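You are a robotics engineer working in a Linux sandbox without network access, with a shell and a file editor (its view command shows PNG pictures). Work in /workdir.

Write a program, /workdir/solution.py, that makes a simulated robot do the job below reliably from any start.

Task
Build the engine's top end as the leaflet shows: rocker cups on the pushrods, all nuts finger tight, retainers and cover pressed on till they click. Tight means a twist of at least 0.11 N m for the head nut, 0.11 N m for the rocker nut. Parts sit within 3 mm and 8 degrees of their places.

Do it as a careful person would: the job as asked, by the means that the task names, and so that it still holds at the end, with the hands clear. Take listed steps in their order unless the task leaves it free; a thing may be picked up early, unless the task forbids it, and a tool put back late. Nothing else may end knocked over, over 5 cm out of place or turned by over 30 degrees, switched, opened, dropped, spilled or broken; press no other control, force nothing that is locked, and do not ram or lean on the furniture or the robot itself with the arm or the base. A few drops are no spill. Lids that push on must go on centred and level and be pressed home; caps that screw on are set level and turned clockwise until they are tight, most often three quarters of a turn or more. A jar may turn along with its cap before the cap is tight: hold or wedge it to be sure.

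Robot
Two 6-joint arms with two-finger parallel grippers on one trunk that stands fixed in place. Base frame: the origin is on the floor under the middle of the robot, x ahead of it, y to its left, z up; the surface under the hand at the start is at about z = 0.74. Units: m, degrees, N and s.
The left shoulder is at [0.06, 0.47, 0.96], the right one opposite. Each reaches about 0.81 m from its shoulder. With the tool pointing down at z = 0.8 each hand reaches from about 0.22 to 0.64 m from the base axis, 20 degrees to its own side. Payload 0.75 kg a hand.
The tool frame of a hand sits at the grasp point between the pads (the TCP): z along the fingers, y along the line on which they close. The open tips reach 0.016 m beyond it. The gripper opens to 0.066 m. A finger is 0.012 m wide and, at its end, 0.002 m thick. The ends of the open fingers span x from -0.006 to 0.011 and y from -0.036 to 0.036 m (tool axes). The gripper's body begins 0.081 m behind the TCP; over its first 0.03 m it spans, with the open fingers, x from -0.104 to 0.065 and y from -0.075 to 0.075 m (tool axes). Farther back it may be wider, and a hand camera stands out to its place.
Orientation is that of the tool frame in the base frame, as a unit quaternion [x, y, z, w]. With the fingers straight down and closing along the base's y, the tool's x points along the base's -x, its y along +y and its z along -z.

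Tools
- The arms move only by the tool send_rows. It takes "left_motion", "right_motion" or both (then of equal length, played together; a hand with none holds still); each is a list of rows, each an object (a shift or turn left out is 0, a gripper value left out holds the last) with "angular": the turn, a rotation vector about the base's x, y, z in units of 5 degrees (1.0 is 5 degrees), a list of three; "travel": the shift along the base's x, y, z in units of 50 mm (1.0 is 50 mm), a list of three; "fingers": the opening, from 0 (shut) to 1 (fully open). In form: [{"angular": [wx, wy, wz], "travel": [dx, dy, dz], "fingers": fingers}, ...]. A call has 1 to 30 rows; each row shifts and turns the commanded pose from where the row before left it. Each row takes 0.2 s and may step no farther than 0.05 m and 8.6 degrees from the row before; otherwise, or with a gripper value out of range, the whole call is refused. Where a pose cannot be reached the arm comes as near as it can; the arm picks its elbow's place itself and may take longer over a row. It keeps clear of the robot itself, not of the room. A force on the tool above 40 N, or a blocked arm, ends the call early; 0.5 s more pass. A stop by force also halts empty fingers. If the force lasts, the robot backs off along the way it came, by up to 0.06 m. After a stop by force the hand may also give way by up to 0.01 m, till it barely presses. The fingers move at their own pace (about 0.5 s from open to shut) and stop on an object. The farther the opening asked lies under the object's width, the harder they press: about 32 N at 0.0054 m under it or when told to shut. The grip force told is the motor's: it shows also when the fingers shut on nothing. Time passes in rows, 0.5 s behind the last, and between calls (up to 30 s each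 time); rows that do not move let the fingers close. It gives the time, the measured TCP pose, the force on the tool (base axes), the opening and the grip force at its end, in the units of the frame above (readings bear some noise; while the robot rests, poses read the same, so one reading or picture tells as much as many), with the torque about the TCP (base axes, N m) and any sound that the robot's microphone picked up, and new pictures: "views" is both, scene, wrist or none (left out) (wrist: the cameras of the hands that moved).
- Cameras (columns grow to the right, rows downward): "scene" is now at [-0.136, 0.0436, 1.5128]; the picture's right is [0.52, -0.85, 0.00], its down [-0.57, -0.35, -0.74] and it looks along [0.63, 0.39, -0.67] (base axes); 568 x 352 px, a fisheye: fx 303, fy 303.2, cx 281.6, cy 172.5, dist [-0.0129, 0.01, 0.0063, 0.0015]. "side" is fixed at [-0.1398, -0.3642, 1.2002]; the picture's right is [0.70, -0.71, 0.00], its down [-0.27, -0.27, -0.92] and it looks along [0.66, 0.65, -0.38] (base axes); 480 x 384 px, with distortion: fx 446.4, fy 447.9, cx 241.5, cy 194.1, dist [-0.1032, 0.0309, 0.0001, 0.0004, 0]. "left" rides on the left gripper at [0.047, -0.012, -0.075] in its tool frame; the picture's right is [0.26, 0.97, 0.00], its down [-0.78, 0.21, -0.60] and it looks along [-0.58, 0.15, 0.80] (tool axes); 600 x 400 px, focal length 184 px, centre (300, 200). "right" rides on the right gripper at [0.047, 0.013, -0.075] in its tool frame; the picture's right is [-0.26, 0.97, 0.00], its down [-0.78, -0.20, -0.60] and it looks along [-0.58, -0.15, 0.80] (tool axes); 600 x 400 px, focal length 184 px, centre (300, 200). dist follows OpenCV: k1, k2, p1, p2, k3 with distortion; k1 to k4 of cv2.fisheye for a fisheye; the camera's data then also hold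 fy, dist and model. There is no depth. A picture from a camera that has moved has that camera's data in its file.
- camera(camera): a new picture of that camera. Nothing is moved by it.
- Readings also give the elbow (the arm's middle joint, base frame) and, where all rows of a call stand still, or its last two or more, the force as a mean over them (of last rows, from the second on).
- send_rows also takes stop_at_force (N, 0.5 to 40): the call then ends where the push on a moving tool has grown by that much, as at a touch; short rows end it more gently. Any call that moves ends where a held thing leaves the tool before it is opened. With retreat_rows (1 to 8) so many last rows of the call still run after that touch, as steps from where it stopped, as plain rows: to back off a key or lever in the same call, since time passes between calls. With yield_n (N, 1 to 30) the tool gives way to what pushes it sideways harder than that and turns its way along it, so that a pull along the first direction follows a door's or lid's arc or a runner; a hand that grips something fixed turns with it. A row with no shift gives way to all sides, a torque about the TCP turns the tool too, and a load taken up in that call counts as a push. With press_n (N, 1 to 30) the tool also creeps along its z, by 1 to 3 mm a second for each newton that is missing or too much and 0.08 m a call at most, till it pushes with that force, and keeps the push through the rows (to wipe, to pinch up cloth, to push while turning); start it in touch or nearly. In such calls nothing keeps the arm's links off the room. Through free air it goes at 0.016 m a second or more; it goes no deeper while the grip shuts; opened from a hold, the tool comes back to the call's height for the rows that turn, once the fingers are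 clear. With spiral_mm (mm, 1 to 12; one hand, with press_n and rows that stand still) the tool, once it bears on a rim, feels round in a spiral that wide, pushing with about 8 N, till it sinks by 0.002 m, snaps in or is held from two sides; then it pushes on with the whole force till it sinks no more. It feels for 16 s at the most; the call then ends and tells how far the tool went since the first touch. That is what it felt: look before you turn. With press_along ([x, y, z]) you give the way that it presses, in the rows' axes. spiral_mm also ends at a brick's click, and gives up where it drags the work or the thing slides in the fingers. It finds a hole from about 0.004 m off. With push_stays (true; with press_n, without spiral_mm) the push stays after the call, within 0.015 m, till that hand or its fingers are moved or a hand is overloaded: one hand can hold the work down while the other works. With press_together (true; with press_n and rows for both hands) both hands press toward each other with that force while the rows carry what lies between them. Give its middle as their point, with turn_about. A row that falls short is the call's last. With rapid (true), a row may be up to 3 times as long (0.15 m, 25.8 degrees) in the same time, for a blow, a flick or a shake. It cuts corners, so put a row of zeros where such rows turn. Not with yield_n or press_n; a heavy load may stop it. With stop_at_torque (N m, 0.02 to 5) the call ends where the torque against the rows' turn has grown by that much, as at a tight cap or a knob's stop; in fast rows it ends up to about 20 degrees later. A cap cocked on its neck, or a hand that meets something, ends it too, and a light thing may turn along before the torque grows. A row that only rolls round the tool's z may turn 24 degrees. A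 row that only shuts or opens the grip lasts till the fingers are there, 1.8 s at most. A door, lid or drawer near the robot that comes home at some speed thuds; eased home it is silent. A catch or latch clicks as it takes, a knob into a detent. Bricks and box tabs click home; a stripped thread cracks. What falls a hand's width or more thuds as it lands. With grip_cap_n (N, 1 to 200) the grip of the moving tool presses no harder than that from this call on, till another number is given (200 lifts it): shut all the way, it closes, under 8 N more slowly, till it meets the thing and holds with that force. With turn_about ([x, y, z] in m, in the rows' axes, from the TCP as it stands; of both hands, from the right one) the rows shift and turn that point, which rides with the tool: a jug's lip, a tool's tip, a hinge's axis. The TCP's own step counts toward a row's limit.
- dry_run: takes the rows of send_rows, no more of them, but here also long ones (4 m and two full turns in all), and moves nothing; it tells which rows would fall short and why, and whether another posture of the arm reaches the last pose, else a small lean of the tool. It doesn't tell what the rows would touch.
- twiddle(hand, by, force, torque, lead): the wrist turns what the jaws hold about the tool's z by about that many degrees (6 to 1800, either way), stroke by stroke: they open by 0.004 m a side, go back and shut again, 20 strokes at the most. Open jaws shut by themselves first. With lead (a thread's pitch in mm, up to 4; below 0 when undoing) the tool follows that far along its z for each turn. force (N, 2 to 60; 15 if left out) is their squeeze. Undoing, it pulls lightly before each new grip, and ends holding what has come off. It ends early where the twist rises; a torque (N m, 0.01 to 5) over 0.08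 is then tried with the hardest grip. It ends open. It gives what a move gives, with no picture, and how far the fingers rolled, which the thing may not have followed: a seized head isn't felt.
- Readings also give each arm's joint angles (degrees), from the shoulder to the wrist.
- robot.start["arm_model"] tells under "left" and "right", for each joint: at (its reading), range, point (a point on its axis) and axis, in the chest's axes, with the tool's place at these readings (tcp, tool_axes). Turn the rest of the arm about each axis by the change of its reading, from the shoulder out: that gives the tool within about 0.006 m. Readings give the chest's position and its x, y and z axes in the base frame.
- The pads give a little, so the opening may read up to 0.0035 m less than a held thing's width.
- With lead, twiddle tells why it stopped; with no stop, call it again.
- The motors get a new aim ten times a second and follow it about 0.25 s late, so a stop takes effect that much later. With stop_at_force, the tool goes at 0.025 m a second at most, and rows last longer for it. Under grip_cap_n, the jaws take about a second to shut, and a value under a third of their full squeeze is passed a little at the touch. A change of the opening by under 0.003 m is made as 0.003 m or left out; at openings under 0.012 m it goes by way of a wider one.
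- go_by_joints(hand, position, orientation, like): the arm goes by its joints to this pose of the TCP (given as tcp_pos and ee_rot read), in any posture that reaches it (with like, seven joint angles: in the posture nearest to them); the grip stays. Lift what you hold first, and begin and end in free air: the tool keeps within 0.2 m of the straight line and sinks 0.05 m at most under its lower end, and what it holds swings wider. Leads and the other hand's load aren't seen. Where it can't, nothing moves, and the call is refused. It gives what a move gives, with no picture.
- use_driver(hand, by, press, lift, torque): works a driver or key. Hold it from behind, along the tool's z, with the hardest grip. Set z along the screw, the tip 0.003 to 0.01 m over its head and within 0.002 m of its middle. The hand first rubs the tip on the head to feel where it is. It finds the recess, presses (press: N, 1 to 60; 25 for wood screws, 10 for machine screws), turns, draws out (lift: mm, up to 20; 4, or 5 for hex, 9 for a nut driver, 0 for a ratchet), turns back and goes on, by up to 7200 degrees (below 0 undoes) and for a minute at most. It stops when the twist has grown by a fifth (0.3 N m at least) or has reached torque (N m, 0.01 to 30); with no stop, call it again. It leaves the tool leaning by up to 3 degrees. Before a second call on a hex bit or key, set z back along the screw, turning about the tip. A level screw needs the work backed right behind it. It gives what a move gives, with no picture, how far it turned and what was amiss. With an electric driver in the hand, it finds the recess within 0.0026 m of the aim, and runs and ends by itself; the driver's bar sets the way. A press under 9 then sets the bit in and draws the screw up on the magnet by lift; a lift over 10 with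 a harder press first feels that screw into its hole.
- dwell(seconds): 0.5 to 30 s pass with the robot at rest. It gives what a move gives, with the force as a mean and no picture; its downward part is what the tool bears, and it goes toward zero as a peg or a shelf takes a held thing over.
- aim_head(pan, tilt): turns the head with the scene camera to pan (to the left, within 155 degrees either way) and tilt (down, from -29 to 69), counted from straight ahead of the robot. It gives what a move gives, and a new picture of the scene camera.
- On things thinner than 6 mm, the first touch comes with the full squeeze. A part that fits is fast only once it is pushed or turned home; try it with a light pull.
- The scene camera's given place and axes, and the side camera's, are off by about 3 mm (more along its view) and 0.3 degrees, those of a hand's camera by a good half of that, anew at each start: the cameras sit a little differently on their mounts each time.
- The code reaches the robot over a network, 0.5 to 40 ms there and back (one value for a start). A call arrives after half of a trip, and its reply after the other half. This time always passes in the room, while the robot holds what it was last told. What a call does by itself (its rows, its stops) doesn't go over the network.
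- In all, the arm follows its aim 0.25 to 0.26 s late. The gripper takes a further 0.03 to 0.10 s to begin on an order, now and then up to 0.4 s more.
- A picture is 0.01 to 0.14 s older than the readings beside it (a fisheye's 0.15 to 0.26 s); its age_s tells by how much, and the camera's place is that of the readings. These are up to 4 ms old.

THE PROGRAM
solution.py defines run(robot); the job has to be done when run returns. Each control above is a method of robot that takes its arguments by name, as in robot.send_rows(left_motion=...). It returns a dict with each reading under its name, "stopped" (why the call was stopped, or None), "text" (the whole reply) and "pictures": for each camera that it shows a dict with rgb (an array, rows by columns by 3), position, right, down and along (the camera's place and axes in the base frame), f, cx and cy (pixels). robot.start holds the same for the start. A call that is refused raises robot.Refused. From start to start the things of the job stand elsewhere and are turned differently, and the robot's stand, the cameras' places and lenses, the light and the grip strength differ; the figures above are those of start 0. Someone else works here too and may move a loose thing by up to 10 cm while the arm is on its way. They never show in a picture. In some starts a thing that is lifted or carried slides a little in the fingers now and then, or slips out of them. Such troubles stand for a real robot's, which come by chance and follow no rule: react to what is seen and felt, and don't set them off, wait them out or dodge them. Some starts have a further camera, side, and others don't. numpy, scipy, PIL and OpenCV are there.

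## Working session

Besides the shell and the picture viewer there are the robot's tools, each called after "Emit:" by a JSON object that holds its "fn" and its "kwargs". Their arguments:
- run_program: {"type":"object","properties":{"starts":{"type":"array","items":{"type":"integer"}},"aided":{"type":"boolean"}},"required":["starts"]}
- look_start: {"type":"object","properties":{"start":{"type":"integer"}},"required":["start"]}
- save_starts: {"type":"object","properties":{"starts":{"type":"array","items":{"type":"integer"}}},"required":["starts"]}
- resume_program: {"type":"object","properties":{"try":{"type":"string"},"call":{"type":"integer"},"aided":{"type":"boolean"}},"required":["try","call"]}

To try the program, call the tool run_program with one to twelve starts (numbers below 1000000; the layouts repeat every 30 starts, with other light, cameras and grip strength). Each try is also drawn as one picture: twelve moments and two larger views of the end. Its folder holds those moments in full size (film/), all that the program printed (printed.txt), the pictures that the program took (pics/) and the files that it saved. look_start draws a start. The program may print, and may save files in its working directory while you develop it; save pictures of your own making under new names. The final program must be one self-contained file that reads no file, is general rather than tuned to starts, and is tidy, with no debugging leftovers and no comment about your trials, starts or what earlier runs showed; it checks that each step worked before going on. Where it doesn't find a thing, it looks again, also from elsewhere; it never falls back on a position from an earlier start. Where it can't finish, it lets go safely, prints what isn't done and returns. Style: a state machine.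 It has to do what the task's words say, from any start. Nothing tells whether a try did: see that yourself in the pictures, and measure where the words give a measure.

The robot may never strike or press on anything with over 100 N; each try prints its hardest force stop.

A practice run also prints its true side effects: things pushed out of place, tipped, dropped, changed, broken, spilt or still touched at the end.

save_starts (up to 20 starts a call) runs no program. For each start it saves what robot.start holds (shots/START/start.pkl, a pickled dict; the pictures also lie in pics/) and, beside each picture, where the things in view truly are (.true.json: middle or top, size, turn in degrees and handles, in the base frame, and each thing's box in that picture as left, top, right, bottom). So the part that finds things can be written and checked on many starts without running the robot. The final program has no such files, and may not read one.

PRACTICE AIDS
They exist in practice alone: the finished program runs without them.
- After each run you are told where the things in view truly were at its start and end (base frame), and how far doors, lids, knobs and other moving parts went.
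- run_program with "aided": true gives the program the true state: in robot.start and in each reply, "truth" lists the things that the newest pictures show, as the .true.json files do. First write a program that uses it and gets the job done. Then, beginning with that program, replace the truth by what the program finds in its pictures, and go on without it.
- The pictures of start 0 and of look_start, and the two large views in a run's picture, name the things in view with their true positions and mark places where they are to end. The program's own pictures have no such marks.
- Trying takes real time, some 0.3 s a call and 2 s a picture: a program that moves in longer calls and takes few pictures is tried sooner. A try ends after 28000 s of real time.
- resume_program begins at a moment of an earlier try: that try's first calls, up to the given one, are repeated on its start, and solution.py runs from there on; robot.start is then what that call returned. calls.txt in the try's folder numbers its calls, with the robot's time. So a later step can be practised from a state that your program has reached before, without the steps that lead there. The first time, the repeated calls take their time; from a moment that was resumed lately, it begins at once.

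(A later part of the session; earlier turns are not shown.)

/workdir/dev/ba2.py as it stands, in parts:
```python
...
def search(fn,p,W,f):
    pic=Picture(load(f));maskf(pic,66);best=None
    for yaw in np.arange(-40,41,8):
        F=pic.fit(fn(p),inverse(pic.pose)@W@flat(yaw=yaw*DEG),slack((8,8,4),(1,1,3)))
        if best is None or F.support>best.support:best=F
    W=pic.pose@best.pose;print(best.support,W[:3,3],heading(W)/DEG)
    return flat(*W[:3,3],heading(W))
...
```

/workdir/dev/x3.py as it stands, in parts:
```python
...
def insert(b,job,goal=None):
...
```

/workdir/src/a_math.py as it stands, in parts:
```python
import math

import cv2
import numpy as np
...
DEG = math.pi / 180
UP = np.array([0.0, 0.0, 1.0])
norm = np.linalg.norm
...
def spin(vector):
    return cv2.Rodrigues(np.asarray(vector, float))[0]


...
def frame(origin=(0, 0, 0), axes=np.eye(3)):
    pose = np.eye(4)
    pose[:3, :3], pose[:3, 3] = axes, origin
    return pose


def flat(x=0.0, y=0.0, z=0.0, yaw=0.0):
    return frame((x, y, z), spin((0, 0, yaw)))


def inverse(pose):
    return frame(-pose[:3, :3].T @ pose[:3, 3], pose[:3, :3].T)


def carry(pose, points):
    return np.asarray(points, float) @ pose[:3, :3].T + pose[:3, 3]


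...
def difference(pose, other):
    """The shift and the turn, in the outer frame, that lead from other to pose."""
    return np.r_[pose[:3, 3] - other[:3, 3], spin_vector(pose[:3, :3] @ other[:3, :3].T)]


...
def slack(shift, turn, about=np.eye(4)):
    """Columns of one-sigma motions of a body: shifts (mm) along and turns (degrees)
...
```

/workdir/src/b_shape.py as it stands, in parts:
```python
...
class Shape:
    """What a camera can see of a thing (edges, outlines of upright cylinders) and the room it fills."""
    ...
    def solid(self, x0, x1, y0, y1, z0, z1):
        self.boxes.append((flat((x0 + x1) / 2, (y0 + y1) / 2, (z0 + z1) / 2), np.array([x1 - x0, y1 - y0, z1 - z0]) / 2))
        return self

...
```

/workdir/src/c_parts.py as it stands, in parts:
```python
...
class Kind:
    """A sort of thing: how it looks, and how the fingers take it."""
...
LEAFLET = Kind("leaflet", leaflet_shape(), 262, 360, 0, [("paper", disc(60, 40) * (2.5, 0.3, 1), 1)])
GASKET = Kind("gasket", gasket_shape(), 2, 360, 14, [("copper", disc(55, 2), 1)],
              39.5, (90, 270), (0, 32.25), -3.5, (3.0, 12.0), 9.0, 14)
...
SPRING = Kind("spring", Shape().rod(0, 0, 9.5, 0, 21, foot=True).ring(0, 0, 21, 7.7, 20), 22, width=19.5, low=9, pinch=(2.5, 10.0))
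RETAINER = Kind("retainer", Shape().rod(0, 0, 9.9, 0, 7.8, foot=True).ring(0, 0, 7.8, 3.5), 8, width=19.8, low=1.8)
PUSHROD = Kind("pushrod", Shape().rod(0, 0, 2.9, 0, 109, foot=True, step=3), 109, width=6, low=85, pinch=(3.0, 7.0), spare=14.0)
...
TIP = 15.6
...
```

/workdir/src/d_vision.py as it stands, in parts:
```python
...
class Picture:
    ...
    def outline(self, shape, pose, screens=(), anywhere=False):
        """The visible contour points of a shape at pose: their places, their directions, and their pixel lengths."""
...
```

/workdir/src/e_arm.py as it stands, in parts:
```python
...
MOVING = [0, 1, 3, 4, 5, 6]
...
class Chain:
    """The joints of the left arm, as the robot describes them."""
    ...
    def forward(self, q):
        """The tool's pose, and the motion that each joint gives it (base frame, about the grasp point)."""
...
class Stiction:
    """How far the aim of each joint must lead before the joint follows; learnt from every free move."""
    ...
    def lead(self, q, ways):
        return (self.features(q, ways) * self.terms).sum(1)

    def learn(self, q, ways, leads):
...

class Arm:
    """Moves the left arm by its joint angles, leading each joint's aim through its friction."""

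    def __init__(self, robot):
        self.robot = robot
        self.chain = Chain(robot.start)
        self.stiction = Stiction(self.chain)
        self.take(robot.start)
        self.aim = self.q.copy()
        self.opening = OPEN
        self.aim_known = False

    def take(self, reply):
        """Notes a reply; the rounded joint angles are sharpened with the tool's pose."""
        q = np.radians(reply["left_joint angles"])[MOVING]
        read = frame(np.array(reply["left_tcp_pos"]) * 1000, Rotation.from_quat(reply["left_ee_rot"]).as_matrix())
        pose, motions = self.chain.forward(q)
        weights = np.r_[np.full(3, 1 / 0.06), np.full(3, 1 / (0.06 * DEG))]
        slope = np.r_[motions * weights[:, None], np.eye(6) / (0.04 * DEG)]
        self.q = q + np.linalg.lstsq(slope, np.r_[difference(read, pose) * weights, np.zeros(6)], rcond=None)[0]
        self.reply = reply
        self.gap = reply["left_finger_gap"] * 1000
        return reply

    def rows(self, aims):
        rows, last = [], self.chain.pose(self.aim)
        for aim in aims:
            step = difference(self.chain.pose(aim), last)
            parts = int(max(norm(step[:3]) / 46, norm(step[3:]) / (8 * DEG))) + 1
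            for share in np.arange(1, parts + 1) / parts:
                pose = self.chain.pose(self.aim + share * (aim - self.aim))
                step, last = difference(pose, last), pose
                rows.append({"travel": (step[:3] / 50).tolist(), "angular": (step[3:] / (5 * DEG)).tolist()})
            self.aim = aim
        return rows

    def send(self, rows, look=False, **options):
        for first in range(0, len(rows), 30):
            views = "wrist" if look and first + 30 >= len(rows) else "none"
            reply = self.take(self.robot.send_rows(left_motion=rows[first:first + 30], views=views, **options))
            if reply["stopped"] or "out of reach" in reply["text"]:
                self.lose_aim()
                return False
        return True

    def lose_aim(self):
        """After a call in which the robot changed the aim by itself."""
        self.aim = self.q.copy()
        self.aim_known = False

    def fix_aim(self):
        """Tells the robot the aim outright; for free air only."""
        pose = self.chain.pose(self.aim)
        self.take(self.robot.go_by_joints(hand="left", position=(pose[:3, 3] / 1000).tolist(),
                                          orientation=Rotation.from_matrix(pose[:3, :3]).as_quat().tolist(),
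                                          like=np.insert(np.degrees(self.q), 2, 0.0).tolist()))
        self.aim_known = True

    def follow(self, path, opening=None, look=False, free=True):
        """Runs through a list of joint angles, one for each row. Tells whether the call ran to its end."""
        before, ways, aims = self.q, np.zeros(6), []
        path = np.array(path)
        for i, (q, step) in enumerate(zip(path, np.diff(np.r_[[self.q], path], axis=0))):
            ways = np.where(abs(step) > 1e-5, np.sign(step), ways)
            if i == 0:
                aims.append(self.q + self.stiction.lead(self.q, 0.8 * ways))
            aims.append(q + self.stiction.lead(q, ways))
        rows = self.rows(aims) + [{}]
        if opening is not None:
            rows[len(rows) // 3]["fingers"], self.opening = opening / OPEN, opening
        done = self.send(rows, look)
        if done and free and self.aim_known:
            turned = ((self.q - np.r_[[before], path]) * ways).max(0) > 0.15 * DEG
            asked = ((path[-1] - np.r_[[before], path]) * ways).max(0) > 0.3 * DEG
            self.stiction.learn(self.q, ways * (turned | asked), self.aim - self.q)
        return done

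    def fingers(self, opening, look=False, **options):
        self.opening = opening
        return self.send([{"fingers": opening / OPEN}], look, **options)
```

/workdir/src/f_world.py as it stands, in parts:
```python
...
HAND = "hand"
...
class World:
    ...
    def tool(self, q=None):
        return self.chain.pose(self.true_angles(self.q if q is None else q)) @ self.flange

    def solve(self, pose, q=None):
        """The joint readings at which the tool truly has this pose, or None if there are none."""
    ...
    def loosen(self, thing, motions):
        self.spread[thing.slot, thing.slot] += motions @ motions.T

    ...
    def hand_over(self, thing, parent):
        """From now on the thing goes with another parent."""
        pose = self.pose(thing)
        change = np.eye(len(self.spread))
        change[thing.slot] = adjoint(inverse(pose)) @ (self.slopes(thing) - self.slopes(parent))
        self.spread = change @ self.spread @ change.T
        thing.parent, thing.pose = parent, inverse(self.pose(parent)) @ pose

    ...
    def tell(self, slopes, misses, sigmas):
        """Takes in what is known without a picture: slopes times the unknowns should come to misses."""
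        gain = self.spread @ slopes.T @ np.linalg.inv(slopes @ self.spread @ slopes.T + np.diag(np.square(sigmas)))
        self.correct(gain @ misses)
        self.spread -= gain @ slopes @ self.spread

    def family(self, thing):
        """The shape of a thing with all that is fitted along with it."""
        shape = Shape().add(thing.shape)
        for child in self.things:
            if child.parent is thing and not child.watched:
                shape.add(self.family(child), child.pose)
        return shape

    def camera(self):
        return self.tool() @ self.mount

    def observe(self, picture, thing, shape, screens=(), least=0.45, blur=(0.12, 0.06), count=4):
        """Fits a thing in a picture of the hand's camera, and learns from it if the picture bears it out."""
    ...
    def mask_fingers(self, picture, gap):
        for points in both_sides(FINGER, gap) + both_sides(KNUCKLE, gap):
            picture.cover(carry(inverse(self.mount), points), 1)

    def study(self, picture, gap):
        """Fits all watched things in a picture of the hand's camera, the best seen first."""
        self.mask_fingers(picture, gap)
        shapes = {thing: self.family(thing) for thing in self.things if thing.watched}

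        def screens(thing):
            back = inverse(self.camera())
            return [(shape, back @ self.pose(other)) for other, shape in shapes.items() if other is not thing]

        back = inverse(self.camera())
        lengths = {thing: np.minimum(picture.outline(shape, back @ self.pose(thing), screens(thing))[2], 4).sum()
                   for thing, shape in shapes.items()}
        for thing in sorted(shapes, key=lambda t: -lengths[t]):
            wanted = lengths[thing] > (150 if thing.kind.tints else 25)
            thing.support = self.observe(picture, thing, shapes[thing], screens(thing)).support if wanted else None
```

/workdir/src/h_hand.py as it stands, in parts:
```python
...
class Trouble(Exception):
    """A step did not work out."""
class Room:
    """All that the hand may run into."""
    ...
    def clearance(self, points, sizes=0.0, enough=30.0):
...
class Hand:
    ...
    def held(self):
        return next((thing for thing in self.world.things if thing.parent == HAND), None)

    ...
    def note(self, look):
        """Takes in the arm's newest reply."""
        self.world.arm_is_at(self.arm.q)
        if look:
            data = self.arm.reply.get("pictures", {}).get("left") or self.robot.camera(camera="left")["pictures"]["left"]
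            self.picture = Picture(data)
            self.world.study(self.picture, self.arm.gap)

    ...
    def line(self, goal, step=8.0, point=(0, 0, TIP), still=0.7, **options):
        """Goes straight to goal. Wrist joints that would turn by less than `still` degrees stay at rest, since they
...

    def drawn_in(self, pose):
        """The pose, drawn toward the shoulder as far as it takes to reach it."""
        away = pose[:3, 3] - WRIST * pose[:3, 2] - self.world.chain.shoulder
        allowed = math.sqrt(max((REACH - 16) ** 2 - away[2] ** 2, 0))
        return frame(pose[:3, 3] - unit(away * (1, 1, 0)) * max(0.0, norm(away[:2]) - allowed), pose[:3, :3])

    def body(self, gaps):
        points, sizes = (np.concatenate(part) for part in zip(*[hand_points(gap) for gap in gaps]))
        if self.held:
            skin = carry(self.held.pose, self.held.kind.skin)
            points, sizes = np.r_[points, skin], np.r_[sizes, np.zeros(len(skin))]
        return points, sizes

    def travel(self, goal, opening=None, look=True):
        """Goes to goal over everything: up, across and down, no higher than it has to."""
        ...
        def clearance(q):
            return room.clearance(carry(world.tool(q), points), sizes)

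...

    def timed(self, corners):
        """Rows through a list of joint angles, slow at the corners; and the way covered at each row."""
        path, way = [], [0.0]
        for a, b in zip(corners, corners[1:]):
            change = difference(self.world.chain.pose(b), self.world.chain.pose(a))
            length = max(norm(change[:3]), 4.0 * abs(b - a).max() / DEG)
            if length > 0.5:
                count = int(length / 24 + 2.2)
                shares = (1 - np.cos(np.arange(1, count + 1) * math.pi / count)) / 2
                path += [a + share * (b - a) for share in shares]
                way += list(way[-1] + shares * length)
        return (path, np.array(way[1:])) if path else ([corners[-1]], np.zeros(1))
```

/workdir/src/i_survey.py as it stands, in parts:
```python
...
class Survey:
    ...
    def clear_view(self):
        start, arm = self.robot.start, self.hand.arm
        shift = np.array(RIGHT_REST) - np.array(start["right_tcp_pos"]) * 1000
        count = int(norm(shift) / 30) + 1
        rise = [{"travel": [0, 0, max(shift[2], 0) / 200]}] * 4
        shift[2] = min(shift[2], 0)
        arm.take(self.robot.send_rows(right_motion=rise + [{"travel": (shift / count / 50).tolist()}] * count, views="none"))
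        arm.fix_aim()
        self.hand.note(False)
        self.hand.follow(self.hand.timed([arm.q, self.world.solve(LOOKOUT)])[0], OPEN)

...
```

```bash
cd /workdir; cp -r src tmp/src_bak1; python3 - <<'E'
import re
p='src/e_arm.py';s=open(p).read()
a=s.index('class Arm:')
s=s[:a]+'''class Arm:
    """Moves the left arm by its joint angles, leading each joint's aim through its friction."""

    def __init__(self, robot):
        self.robot = robot
        self.chain = Chain(robot.start)
        self.stiction = Stiction(self.chain)
        self.clicks = 0
        self.take(robot.start)
        self.aim = self.q.copy()
        self.owed = np.zeros(6)    # what each joint was asked for and has not yet followed

    def take(self, reply):
        """Notes a reply; the rounded joint angles are sharpened with the tool's pose."""
        q = np.radians(reply["left_joint angles"])[MOVING]
        read = frame(np.array(reply["left_tcp_pos"]) * 1000, Rotation.from_quat(reply["left_ee_rot"]).as_matrix())
        pose, motions = self.chain.forward(q)
        weights = np.r_[np.full(3, 1 / 0.06), np.full(3, 1 / (0.06 * DEG))]
        slope = np.r_[motions * weights[:, None], np.eye(6) / (0.04 * DEG)]
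        self.q = q + np.linalg.lstsq(slope, np.r_[difference(read, pose) * weights, np.zeros(6)], rcond=None)[0]
        self.reply = reply
        self.gap = reply["left_finger_gap"] * 1000
        self.clicks += bool(re.search(r"heard:.*(snap|click)", reply.get("text", "")))
        return reply

    def rows(self, aims):
        rows, last = [], self.chain.pose(self.aim)
        for aim in aims:
            step = difference(self.chain.pose(aim), last)
            parts = int(max(norm(step[:3]) / 46, norm(step[3:]) / (8 * DEG))) + 1
            for share in np.arange(1, parts + 1) / parts:
                pose = self.chain.pose(self.aim + share * (aim - self.aim))
                step, last = difference(pose, last), pose
                rows.append({"travel": (step[:3] / 50).tolist(), "angular": (step[3:] / (5 * DEG)).tolist()})
            self.aim = aim
        return rows

    def send(self, rows, look=False, **options):
        """Tells whether the rows ran to their end."""
        for first in range(0, len(rows), 30):
            views = "wrist" if look and first + 30 >= len(rows) else "none"
            reply = self.take(self.robot.send_rows(left_motion=rows[first:first + 30], views=views, **options))
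            if reply["stopped"] or "out of reach" in reply["text"]:
                self.relax()
                return False
        return True

    def relax(self):
        """Aims the arm where it stands, so that it presses on nothing and its aim is known."""
        self.aim, self.owed = self.q + self.stiction.lead(self.q, np.zeros(6)), np.zeros(6)
        pose = self.chain.pose(self.aim)
        self.take(self.robot.go_by_joints(hand="left", position=(pose[:3, 3] / 1000).tolist(),
                                          orientation=Rotation.from_matrix(pose[:3, :3]).as_quat().tolist(),
                                          like=np.insert(np.degrees(self.q), 2, 0.0).tolist()))

    def follow(self, path, opening=None, look=False, free=True):
        """Runs through a list of joint angles, one for each row; free says that the hand will touch nothing."""
        path, ways, aims = np.r_[[self.q], path], np.zeros(6), []
        fine = (np.ptp(path, axis=0) < 0.6 * DEG) & (self.owed * (path[-1] - path[0]) > 0)
        extra = self.owed * fine
        for q, step in zip(path[1:], np.diff(path, axis=0)):
            ways = np.where(abs(step) > 1e-5, np.sign(step), ways)
            if not aims:
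                aims.append(self.q + self.stiction.lead(self.q, 0.8 * ways))
            aims.append(q + self.stiction.lead(q, ways) + extra)
        rows = self.rows(aims) + [{}]
        if opening is not None:
            rows[len(rows) // 3]["fingers"] = opening / OPEN
        if not self.send(rows, look):
            return False
        stuck = free & (abs(self.q - path[0]) < 0.04 * DEG)
        self.owed = stuck * np.clip(extra + 0.7 * (path[-1] - self.q), -0.3 * DEG, 0.3 * DEG)
        if free:
            turned = ((self.q - path) * ways).max(0) > 0.15 * DEG
            asked = ((path[-1] - path) * ways).max(0) > 0.3 * DEG
            self.stiction.learn(self.q, ways * (turned | asked), self.aim - self.q)
        return True

    def fingers(self, opening, look=False, **options):
        self.send([{"fingers": opening / OPEN}], look, **options)

    def press(self, force, **options):
        """Pushes straight down, and lets up again."""
        self.take(self.robot.send_rows(left_motion=[{}] * 10, press_n=force, press_along=[0, 0, -1], views="none", **options))
        self.relax()

    def twiddle(self, degrees, pitch, torque):
        """Screws on what lies between the fingers. Tells how far they rolled, and whether the twist rose to the torque."""
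        reply = self.take(self.robot.twiddle(hand="left", by=degrees, lead=pitch, torque=torque))
        self.relax()
        rolled = re.search(r"fingers rolled: (-?[\\d.]+)", reply["text"])
        return float(rolled[1]) if rolled else 0.0, "rose to the torque" in (reply["stopped"] or "")
'''
open(p,'w').write(s)
p='src/a_math.py';s=open(p).read()
s=s.replace('import math\n','import math\nimport re\n',1)
open(p,'w').write(s)
E
python3 - <<'E'
import sys;sys.path.insert(0,'/workdir/dev')
from rec import *
for d in ('011_start0','018_start0','022_start0','020_start0'):
    for n,k,r in read('/workdir/runs/'+d):
        if isinstance(r,dict) and (k.get('spiral_mm') or (n=='twiddle' and r['stopped']) or 'heard' in r.get('text','')):
            print(d,n,{a:b for a,b in k.items() if a!='left_motion'});print('\n'.join(l for l in r['text'].split('\n') if not l.startswith(('left_','right_','chest','head pan'))));print([x for x in r if not x.startswith(('left_','right_'))])
E
```

```text
011_start0 send_rows {'press_n': 8, 'spiral_mm': 3, 'press_along': [0, 0, -1], 'views': 'wrist'}
t: 207.9
left joints allow a turn about the tool's z of: [230.0, -120.0]
the left tool went since the first touch: [-0.0018, -0.0013, 0.0]
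['stopped', 'text', 't', "left joints allow a turn about the tool's z of", 'the left tool went since the first touch', 'chest position', 'chest axes', 'head pan, tilt', 'pictures']
018_start0 send_rows {'press_n': 8, 'spiral_mm': 3, 'press_along': [0, 0, -1], 'views': 'wrist'}
t: 496.6
left joints allow a turn about the tool's z of: [190.0, -150.0]
the left tool went since the first touch: [-0.0004, 0.0001, -0.0061]
stopped in row 5 (left hand): it sank and bears again, or is held from two sides; the commanded pose is now the measured one
['stopped', 'text', 't', "left joints allow a turn about the tool's z of", 'the left tool went since the first touch', 'chest position', 'chest axes', 'head pan, tilt', 'stopped in row 5 (left hand)', 'pictures']
018_start0 send_rows {'press_n': 20, 'press_along': [0, 0, -1], 'views': 'wrist'}
t: 540.8
left joints allow a turn about the tool's z of: [170.0, -170.0]
heard: snap
['stopped', 'text', 't', "left joints allow a turn about the tool's z of", 'chest position', 'chest axes', 'head pan, tilt', 'heard', 'pictures']
022_start0 twiddle {'hand': 'left', 'by': 720, 'lead': 1.0, 'torque': 0.2}
t: 1006.6
fingers rolled: 488.0
strokes: 5
stopped: the twist at the wrist rose to the torque asked for
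['stopped', 'text', 't', 'chest position', 'chest axes', 'head pan, tilt', 'fingers rolled', 'strokes', 'pictures']
022_start0 twiddle {'hand': 'left', 'by': 720, 'lead': 1.0, 'torque': 0.2}
t: 1188.4
fingers rolled: 512.0
strokes: 6
stopped: the twist at the wrist rose to the torque asked for
['stopped', 'text', 't', 'chest position', 'chest axes', 'head pan, tilt', 'fingers rolled', 'strokes', 'pictures']
020_start0 send_rows {'press_n': 19, 'press_along': [0, 0, -1], 'views': 'wrist'}
t: 698.8
left joints allow a turn about the tool's z of: [170.0, -170.0]
heard: snap
['stopped', 'text', 't', "left joints allow a turn about the tool's z of", 'chest position', 'chest axes', 'head pan, tilt', 'heard', 'pictures']
```

```bash
cd /workdir; python3 - <<'E'
p='src/e_arm.py';s=open(p).read()
s=s.replace('''bool(re.search(r"heard:.*(snap|click)", reply.get("text", "")))''','''any(sound in str(reply.get("heard")) for sound in ("snap", "click"))''')
s=s.replace('''        rolled = re.search(r"fingers rolled: (-?[\\d.]+)", reply["text"])
        return float(rolled[1]) if rolled else 0.0, "rose''','''        return float(reply.get("fingers rolled", 0)), "rose''')
open(p,'w').write(s)
p='src/a_math.py';s=open(p).read()
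s=s.replace('import re\n','',1)
open(p,'w').write(s)

p='src/c_parts.py';s=open(p).read()
s=s.replace('width=19.8, low=1.8)','width=19.8, low=3.5)')
s=s.replace('''GASKET = Kind(''','''STAND = Kind("stand", Shape().solid(-60, 60, -50, 50, -14, 6), 6, 180, 14)
GASKET = Kind(''')
open(p,'w').write(s)

p='src/f_world.py';s=open(p).read()
a=s.index('    def study(')
s=s[:a]+'''    def screens(self, thing, shapes):
        back = inverse(self.camera())
        return [(shape, back @ self.pose(other)) for other, shape in shapes.items() if other is not thing]

    def shapes(self):
        return {thing: self.family(thing) for thing in self.things if thing.watched}

    def length_in_view(self, picture, thing, shapes, tool):
        """How much of a thing's outline the hand's camera would see from this pose of the tool, in pixels."""
        def in_camera(other):
            carried = other.parent == HAND
            return inverse(self.mount) @ other.pose if carried else inverse(tool @ self.mount) @ self.pose(other)

        screens = [(shape, in_camera(other)) for other, shape in shapes.items() if other is not thing]
        return np.minimum(picture.outline(shapes[thing], in_camera(thing), screens)[2], 4).sum()

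    def allow_slip(self, picture, thing, shapes):
        """A part may slide and turn between the pads; the picture tells whether it has."""
        guess, screens = inverse(self.mount) @ thing.pose, self.screens(thing, shapes)
        pads = inverse(thing.pose) @ flat(3, 0, 8)
        motions = slack((3, 0.3, 3), (1, 7, 1), pads)
        firm = picture.fit(thing.shape, guess, slack(0.3, 0.5), screens, 0)
        loose = picture.fit(thing.shape, guess, motions, screens, 6)
        if loose.support > max(firm.support + 0.08, 0.4):
            thing.pose = self.mount @ loose.pose
            self.loosen(thing, motions / 4)

    def study(self, picture, gap):
        """Fits all watched things in a picture of the hand's camera, the best seen first."""
        self.mask_fingers(picture, gap)
        shapes = self.shapes()
        lengths = {thing: self.length_in_view(picture, thing, shapes, self.tool()) for thing in shapes}
        for thing in sorted(shapes, key=lambda t: -lengths[t]):
            thing.support = None
            if lengths[thing] > (150 if thing.kind.tints else 25):
                if thing.parent == HAND:
                    self.allow_slip(picture, thing, shapes)
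                thing.support = self.observe(picture, thing, shapes[thing], self.screens(thing, shapes)).support

    def pinch(self, thing):
        """The shutting pads draw a part to their middle and square it up."""
        self.hand_over(thing, HAND)
        kind = thing.kind
        spot = np.r_[kind.at[:2], min(kind.low + 5, kind.height)]
        self.loosen(thing, slack((0.4, 5, 0.4), (5, 1.0, 5 if kind.period else 0.1), frame(spot, thing.pose[:3, :3].T)))
        for _ in range(2):
            closing, ways = thing.pose[1, :3], [UP]
            if kind.closings:
                ways.append(np.cross(UP, min((spin(c * DEG * UP)[:, 0] for c in kind.closings), key=lambda v: v @ closing)))
            slopes = np.zeros((1 + len(ways), len(self.spread)))
            slopes[:, thing.slot] = [np.r_[closing, np.cross(spot, closing)]] + [np.r_[0, 0, 0, np.cross(way, closing)] for way in ways]
            misses = [-carry(thing.pose, spot)[1]] + [-closing @ way for way in ways]
            self.tell(slopes, np.array(misses), [0.25] + [0.7 * DEG] * len(ways))
'''
open(p,'w').write(s)

p='src/h_hand.py';s=open(p).read()
s=s.replace('''    def follow(self, path, opening=None, look=False, free=True):
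        done = self.arm.follow(path, opening, look, free)
        self.note(look)
        return done
''','''    def look(self):
        self.arm.reply.pop("pictures", None)
        self.note(True)

    def follow(self, path, opening=None, look=False, free=True):
        done = self.arm.follow(path, opening, look, free)
        if self.held and self.arm.gap < self.held.kind.width - 4.5:
            self.note(False)
            raise Trouble(f"the {self.held.kind.name} has left the fingers")
        self.note(look)
        return done
''')
s=s.replace('''    def drawn_in(self''','''    def home_in(self, goal, beside, above, tries=4, step=3.0, point=(0, 0, TIP)):
        """Goes to a goal that each new picture corrects, till a point of the tool is near enough to its place."""
        for _ in range(tries):
            self.line(goal(), step, point, look=True)
            miss = carry(self.world.tool(), point) - carry(goal(), point)
            if norm(miss[:2]) < beside and abs(miss[2]) < above:
                return True
        return False

    def drawn_in(self''')
s=s.replace('''    def timed(self''','''    def view(self, thing, stances, opening=None):
        """Goes to the one of these poses from which a thing is seen best, and looks."""
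        world, room, shapes = self.world, Room(self.world), self.world.shapes()
        points, sizes = self.body([opening or self.arm.gap])
        stances = [tool for tool in stances if world.solve(tool) is not None and room.clearance(carry(tool, points), sizes) > 14]
        if stances:
            self.travel(max(stances, key=lambda tool: world.length_in_view(self.picture, thing, shapes, tool)), opening)

    def timed(self''')
open(p,'w').write(s)

p='src/i_survey.py';s=open(p).read()
s=s.replace('''        arm.fix_aim()
''','''        arm.relax()
''')
open(p,'w').write(s)
E
cat src/i_survey.py | sed -n 10,25p
```

```text
    def __init__(self, robot, hand):
        self.robot, self.hand, self.world = robot, hand, hand.world

    def clear_view(self):
        start, arm = self.robot.start, self.hand.arm
        shift = np.array(RIGHT_REST) - np.array(start["right_tcp_pos"]) * 1000
        count = int(norm(shift) / 30) + 1
        rise = [{"travel": [0, 0, max(shift[2], 0) / 200]}] * 4
        shift[2] = min(shift[2], 0)
        arm.take(self.robot.send_rows(right_motion=rise + [{"travel": (shift / count / 50).tolist()}] * count, views="none"))
        arm.relax()
        self.hand.note(False)
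        self.hand.follow(self.hand.timed([arm.q, self.world.solve(LOOKOUT)])[0], OPEN)

    def scene(self, pan=28.0, tilt=48.0):
        picture = Picture(self.robot.aim_head(pan=pan, tilt=tilt)["pictures"]["scene"])
```

```bash
cd /workdir; cat > dev/lint.py <<'E'
import ast,builtins,glob,symtable,collections
src=''.join(open(f).read()+'\n\n' for f in sorted(glob.glob('/workdir/src/*.py')))
t=ast.parse(src);top=symtable.symtable(src,'s','exec');defined={s.get_name() for s in top.get_symbols() if s.is_assigned() or s.is_imported() or s.is_namespace()}|set(dir(builtins))
used=set()
def walk(tb):
    for s in tb.get_symbols():
        if s.is_referenced() and (s.is_global() or tb is top):
            used.add(s.get_name())
            if s.get_name() not in defined: print('undefined',s.get_name(),tb.get_name())
        if tb.get_type()=='function' and s.is_assigned() and not s.is_referenced() and s.get_name()!='_' and not any(c.lookup(s.get_name()) for c in tb.get_children() if s.get_name() in c.get_identifiers()): print('unused local',s.get_name(),tb.get_name())
    for c in tb.get_children(): walk(c)
walk(top)
print('unused globals',defined-used-set(dir(builtins)))
st=set();ld=collections.Counter()
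for n in ast.walk(t):
    if isinstance(n,ast.Attribute): (st.add(n.attr) if isinstance(n.ctx,ast.Store) else ld.update([n.attr]))
    if isinstance(n,ast.ClassDef): st|={f.name for f in n.body if isinstance(f,ast.FunctionDef)}
import numpy as np,cv2,math
from scipy.spatial.transform import Rotation
known=set().union(*[dir(x) for x in(np,np.ndarray,np.linalg,cv2,math,Rotation,list,dict,str,set)])
print('unknown attrs',[a for a in ld if a not in st and a not in known])
strs={n.value for n in ast.walk(t) if isinstance(n,ast.Constant) and isinstance(n.value,str)}
print('unused attrs',[a for a in st if a not in ld and a not in strs and not a.startswith('__')])
print('long lines',[i+1 for i,l in enumerate(src.split('\n')) if len(l)>150], len(src.split('\n')))
E
python3 dev/lint.py
```

```text
unused local axes slack
unused local origin slack
unused local side rod
unused local a skin
unused local x skin
unused local y skin
unused local r skin
unused local total tints
unused local back screens
unused local room view
unused local points view
unused local sizes view
unused local place find_again
unused local points stance_cost
unused local sizes stance_cost
unused local hover carry
unused globals {'run'}
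unknown attrs ['start', 'go_by_joints', 'send_rows', 'Refused', 'aim_head']
unused attrs []
long lines [] 1847
```

Emit:
{"fn": "run_program", "kwargs": {"starts": [1,3,7,12], "aided": true}}

```text
start 1: the program ran to its end; ended at 1788 s after 306 calls; force stops 2, the hardest at 40 N; side effects: none; picture: runs/025_start1/film.png
truly, at the start (base frame, m): copper head gasket middle [0.357, 0.589, 0.755], turned -86.0 degrees; cylinder head middle [0.526, 0.541, 0.784], turned -101.0 degrees; valve spring middle [0.522, 0.093, 0.761], turned -116.0 degrees; engine pushrod middle [0.523, -0.041, 0.805], turned -116.0 degrees; rocker arm middle [0.448, 0.007, 0.757], turned -116.0 degrees; valve spring middle [0.5, 0.049, 0.761], turned -116.0 degrees; engine pushrod middle [0.499, -0.09, 0.805], turned -116.0 degrees; rocker arm middle [0.429, -0.034, 0.757], turned -116.0 degrees; head nut middle [0.414, 0.146, 0.761], turned -116.0 degrees; head nut middle [0.389, 0.094, 0.761], turned -116.0 degrees; head nut middle [0.363, 0.042, 0.761], turned -116.0 degrees; head nut middle [0.338, -0.01, 0.761], turned -116.0 degrees; spring retainer middle [0.468, 0.12, 0.754], turned -116.0 degrees; rocker nut middle [0.436, -0.084, 0.757], turned -116.0 degrees; spring retainer middle [0.446, 0.075, 0.754], turned -116.0 degrees; rocker nut middle [0.382, -0.057, 0.757], turned -116.0 degrees
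truly, at the end (base frame, m): copper head gasket middle [0.455, 0.339, 0.823], turned -89.0 degrees; cylinder head middle [0.451, 0.339, 0.868], turned -89.0 degrees; valve spring middle [0.521, 0.094, 0.761], turned -116.0 degrees; engine pushrod middle [0.523, -0.04, 0.805], turned -116.0 degrees; rocker arm middle [0.448, 0.007, 0.757], turned -116.0 degrees; valve spring middle [0.499, 0.049, 0.761], turned -116.0 degrees; engine pushrod middle [0.499, -0.09, 0.805], turned -116.0 degrees; rocker arm middle [0.428, -0.033, 0.757], turned -116.0 degrees; head nut middle [0.412, 0.394, 0.865], turned -88.0 degrees; head nut middle [0.498, 0.286, 0.865], turned -92.0 degrees; head nut middle [0.412, 0.286, 0.865], turned -111.0 degrees; head nut middle [0.498, 0.394, 0.865], turned -88.0 degrees; spring retainer middle [0.467, 0.12, 0.754], turned -116.0 degrees; rocker nut middle [0.435, -0.083, 0.757], turned -116.0 degrees; spring retainer middle [0.445, 0.075, 0.754], turned -116.0 degrees; rocker nut middle [0.381, -0.057, 0.757], turned -116.0 degrees
Not done: head nut, spring, spring, retainer, retainer, pushrod, pushrod, rocker, rocker, rocker nut, rocker nut, cover

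start 3: the program ran to its end; ended at 205 s after 91 calls; force stops 0; side effects: none; picture: runs/025_start3/film.png
truly, at the start (base frame, m): locating dowel middle [0.547, 0.152, 0.76], turned -83.0 degrees; locating dowel middle [0.553, 0.103, 0.76], turned -83.0 degrees; copper head gasket middle [0.433, 0.564, 0.755], turned -105.0 degrees; cylinder head middle [0.593, 0.566, 0.784], turned -87.0 degrees; valve spring middle [0.487, 0.145, 0.761], turned -83.0 degrees; engine pushrod middle [0.561, 0.033, 0.805], turned -83.0 degrees; rocker arm middle [0.473, 0.033, 0.757], turned -83.0 degrees; valve spring middle [0.493, 0.095, 0.761], turned -83.0 degrees; engine pushrod middle [0.568, -0.021, 0.805], turned -83.0 degrees; rocker arm middle [0.478, -0.012, 0.757], turned -83.0 degrees; head nut middle [0.368, 0.131, 0.761], turned -83.0 degrees; head nut middle [0.375, 0.073, 0.761], turned -83.0 degrees; head nut middle [0.382, 0.016, 0.761], turned -83.0 degrees; head nut middle [0.389, -0.042, 0.761], turned -83.0 degrees; spring retainer middle [0.428, 0.138, 0.754], turned -83.0 degrees; rocker nut middle [0.511, -0.05, 0.757], turned -83.0 degrees
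truly, at the end (base frame, m): locating dowel middle [0.51, 0.392, 0.827], turned -102.0 degrees; locating dowel middle [0.495, 0.286, 0.824], turned -60.0 degrees; copper head gasket middle [0.434, 0.565, 0.755], turned -104.0 degrees; cylinder head middle [0.593, 0.566, 0.784], turned -87.0 degrees; valve spring middle [0.487, 0.145, 0.761], turned -83.0 degrees; engine pushrod middle [0.561, 0.033, 0.805], turned -83.0 degrees; rocker arm middle [0.472, 0.033, 0.757], turned -83.0 degrees; valve spring middle [0.493, 0.096, 0.761], turned -83.0 degrees; engine pushrod middle [0.568, -0.021, 0.805], turned -83.0 degrees; rocker arm middle [0.478, -0.012, 0.757], turned -83.0 degrees; head nut middle [0.368, 0.131, 0.761], turned -83.0 degrees; head nut middle [0.375, 0.073, 0.761], turned -83.0 degrees; head nut middle [0.382, 0.016, 0.761], turned -83.0 degrees; head nut middle [0.389, -0.042, 0.761], turned -83.0 degrees; spring retainer middle [0.428, 0.138, 0.754], turned -83.0 degrees; rocker nut middle [0.511, -0.05, 0.757], turned -83.0 degrees
check: the dowel is not home
check: the dowel is not home
carry: the gasket has left the fingers
approach: there is no way to grip the gasket
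approach: there is no way to grip the gasket
approach: there is no way to grip the gasket
approach: there is no way to grip the gasket
approach: there is no way to grip the gasket
Not done: gasket, head, head nut, head nut, head nut, head nut, spring, spring, retainer, retainer, pushrod, pushrod, rocker, rocker, rocker nut, rocker nut, cover

start 7: the program ran to its end; ended at 107 s after 44 calls; force stops 0; side effects: none; picture: runs/025_start7/film.png
truly, at the start (base frame, m): locating dowel middle [0.533, 0.158, 0.76], turned -99.0 degrees; locating dowel middle [0.526, 0.109, 0.76], turned -99.0 degrees; copper head gasket middle [0.311, 0.476, 0.755], turned -107.0 degrees; cylinder head middle [0.518, 0.572, 0.784], turned -63.0 degrees; valve spring middle [0.474, 0.167, 0.761], turned -99.0 degrees; engine pushrod middle [0.515, 0.039, 0.805], turned -99.0 degrees; rocker arm middle [0.43, 0.063, 0.757], turned -99.0 degrees; valve spring middle [0.467, 0.118, 0.761], turned -99.0 degrees; engine pushrod middle [0.507, -0.015, 0.805], turned -99.0 degrees; rocker arm middle [0.423, 0.018, 0.757], turned -99.0 degrees; head nut middle [0.355, 0.185, 0.761], turned -99.0 degrees; head nut middle [0.347, 0.128, 0.761], turned -99.0 degrees; head nut middle [0.338, 0.071, 0.761], turned -99.0 degrees; head nut middle [0.329, 0.013, 0.761], turned -99.0 degrees; spring retainer middle [0.415, 0.176, 0.754], turned -99.0 degrees; rocker nut middle [0.444, -0.028, 0.757], turned -99.0 degrees
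truly, at the end (base frame, m): locating dowel middle [0.447, 0.394, 0.827], turned -82.0 degrees; locating dowel middle [0.526, 0.109, 0.76], turned -99.0 degrees; copper head gasket middle [0.311, 0.476, 0.755], turned -107.0 degrees; cylinder head middle [0.518, 0.572, 0.784], turned -63.0 degrees; valve spring middle [0.474, 0.167, 0.761], turned -99.0 degrees; engine pushrod middle [0.515, 0.04, 0.805], turned -99.0 degrees; rocker arm middle [0.43, 0.063, 0.757], turned -99.0 degrees; valve spring middle [0.466, 0.118, 0.761], turned -99.0 degrees; engine pushrod middle [0.507, -0.015, 0.805], turned -99.0 degrees; rocker arm middle [0.423, 0.018, 0.757], turned -99.0 degrees; head nut middle [0.355, 0.185, 0.761], turned -99.0 degrees; head nut middle [0.347, 0.128, 0.761], turned -99.0 degrees; head nut middle [0.338, 0.071, 0.761], turned -99.0 degrees; head nut middle [0.329, 0.013, 0.761], turned -99.0 degrees; spring retainer middle [0.415, 0.176, 0.754], turned -99.0 degrees; rocker nut middle [0.444, -0.028, 0.757], turned -99.0 degrees
check: the dowel is not home
approach: there is no free way
approach: there is no free way
approach: there is no free way
approach: there is no free way
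approach: there is no free way
Not done: dowel, dowel, gasket, head, head nut, head nut, head nut, head nut, spring, spring, retainer, retainer, pushrod, pushrod, rocker, rocker, rocker nut, rocker nut, cover

start 12: the program ran to its end; ended at 25 s after 6 calls; force stops 0; side effects: none; picture: runs/025_start12/film.png
truly, at the start (base frame, m): locating dowel middle [0.493, 0.163, 0.76], turned -97.0 degrees; locating dowel middle [0.487, 0.114, 0.76], turned -97.0 degrees; copper head gasket middle [0.242, 0.54, 0.755], turned -92.0 degrees; cylinder head middle [0.431, 0.635, 0.784], turned -98.0 degrees; valve spring middle [0.433, 0.17, 0.761], turned -97.0 degrees; engine pushrod middle [0.479, 0.044, 0.805], turned -97.0 degrees; rocker arm middle [0.392, 0.064, 0.757], turned -97.0 degrees; valve spring middle [0.428, 0.121, 0.761], turned -97.0 degrees; engine pushrod middle [0.473, -0.01, 0.805], turned -97.0 degrees; rocker arm middle [0.387, 0.02, 0.757], turned -97.0 degrees; head nut middle [0.314, 0.184, 0.761], turned -97.0 degrees; head nut middle [0.307, 0.127, 0.761], turned -97.0 degrees; head nut middle [0.301, 0.069, 0.761], turned -97.0 degrees; head nut middle [0.294, 0.012, 0.761], turned -97.0 degrees; spring retainer middle [0.374, 0.177, 0.754], turned -97.0 degrees; rocker nut middle [0.41, -0.025, 0.757], turned -97.0 degrees
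truly, at the end (base frame, m): locating dowel middle [0.493, 0.163, 0.76], turned -97.0 degrees; locating dowel middle [0.487, 0.114, 0.76], turned -97.0 degrees; copper head gasket middle [0.242, 0.54, 0.755], turned -92.0 degrees; cylinder head middle [0.431, 0.635, 0.784], turned -98.0 degrees; valve spring middle [0.433, 0.17, 0.761], turned -97.0 degrees; engine pushrod middle [0.479, 0.044, 0.805], turned -97.0 degrees; rocker arm middle [0.392, 0.064, 0.757], turned -97.0 degrees; valve spring middle [0.428, 0.121, 0.761], turned -97.0 degrees; engine pushrod middle [0.473, -0.01, 0.805], turned -97.0 degrees; rocker arm middle [0.387, 0.02, 0.757], turned -97.0 degrees; head nut middle [0.314, 0.184, 0.761], turned -97.0 degrees; head nut middle [0.307, 0.127, 0.761], turned -97.0 degrees; head nut middle [0.301, 0.069, 0.761], turned -97.0 degrees; head nut middle [0.294, 0.012, 0.761], turned -97.0 degrees; spring retainer middle [0.374, 0.177, 0.754], turned -97.0 degrees; rocker nut middle [0.41, -0.025, 0.757], turned -97.0 degrees
survey: the head is nowhere to be seen
Not done: nothing has been fitted.
```

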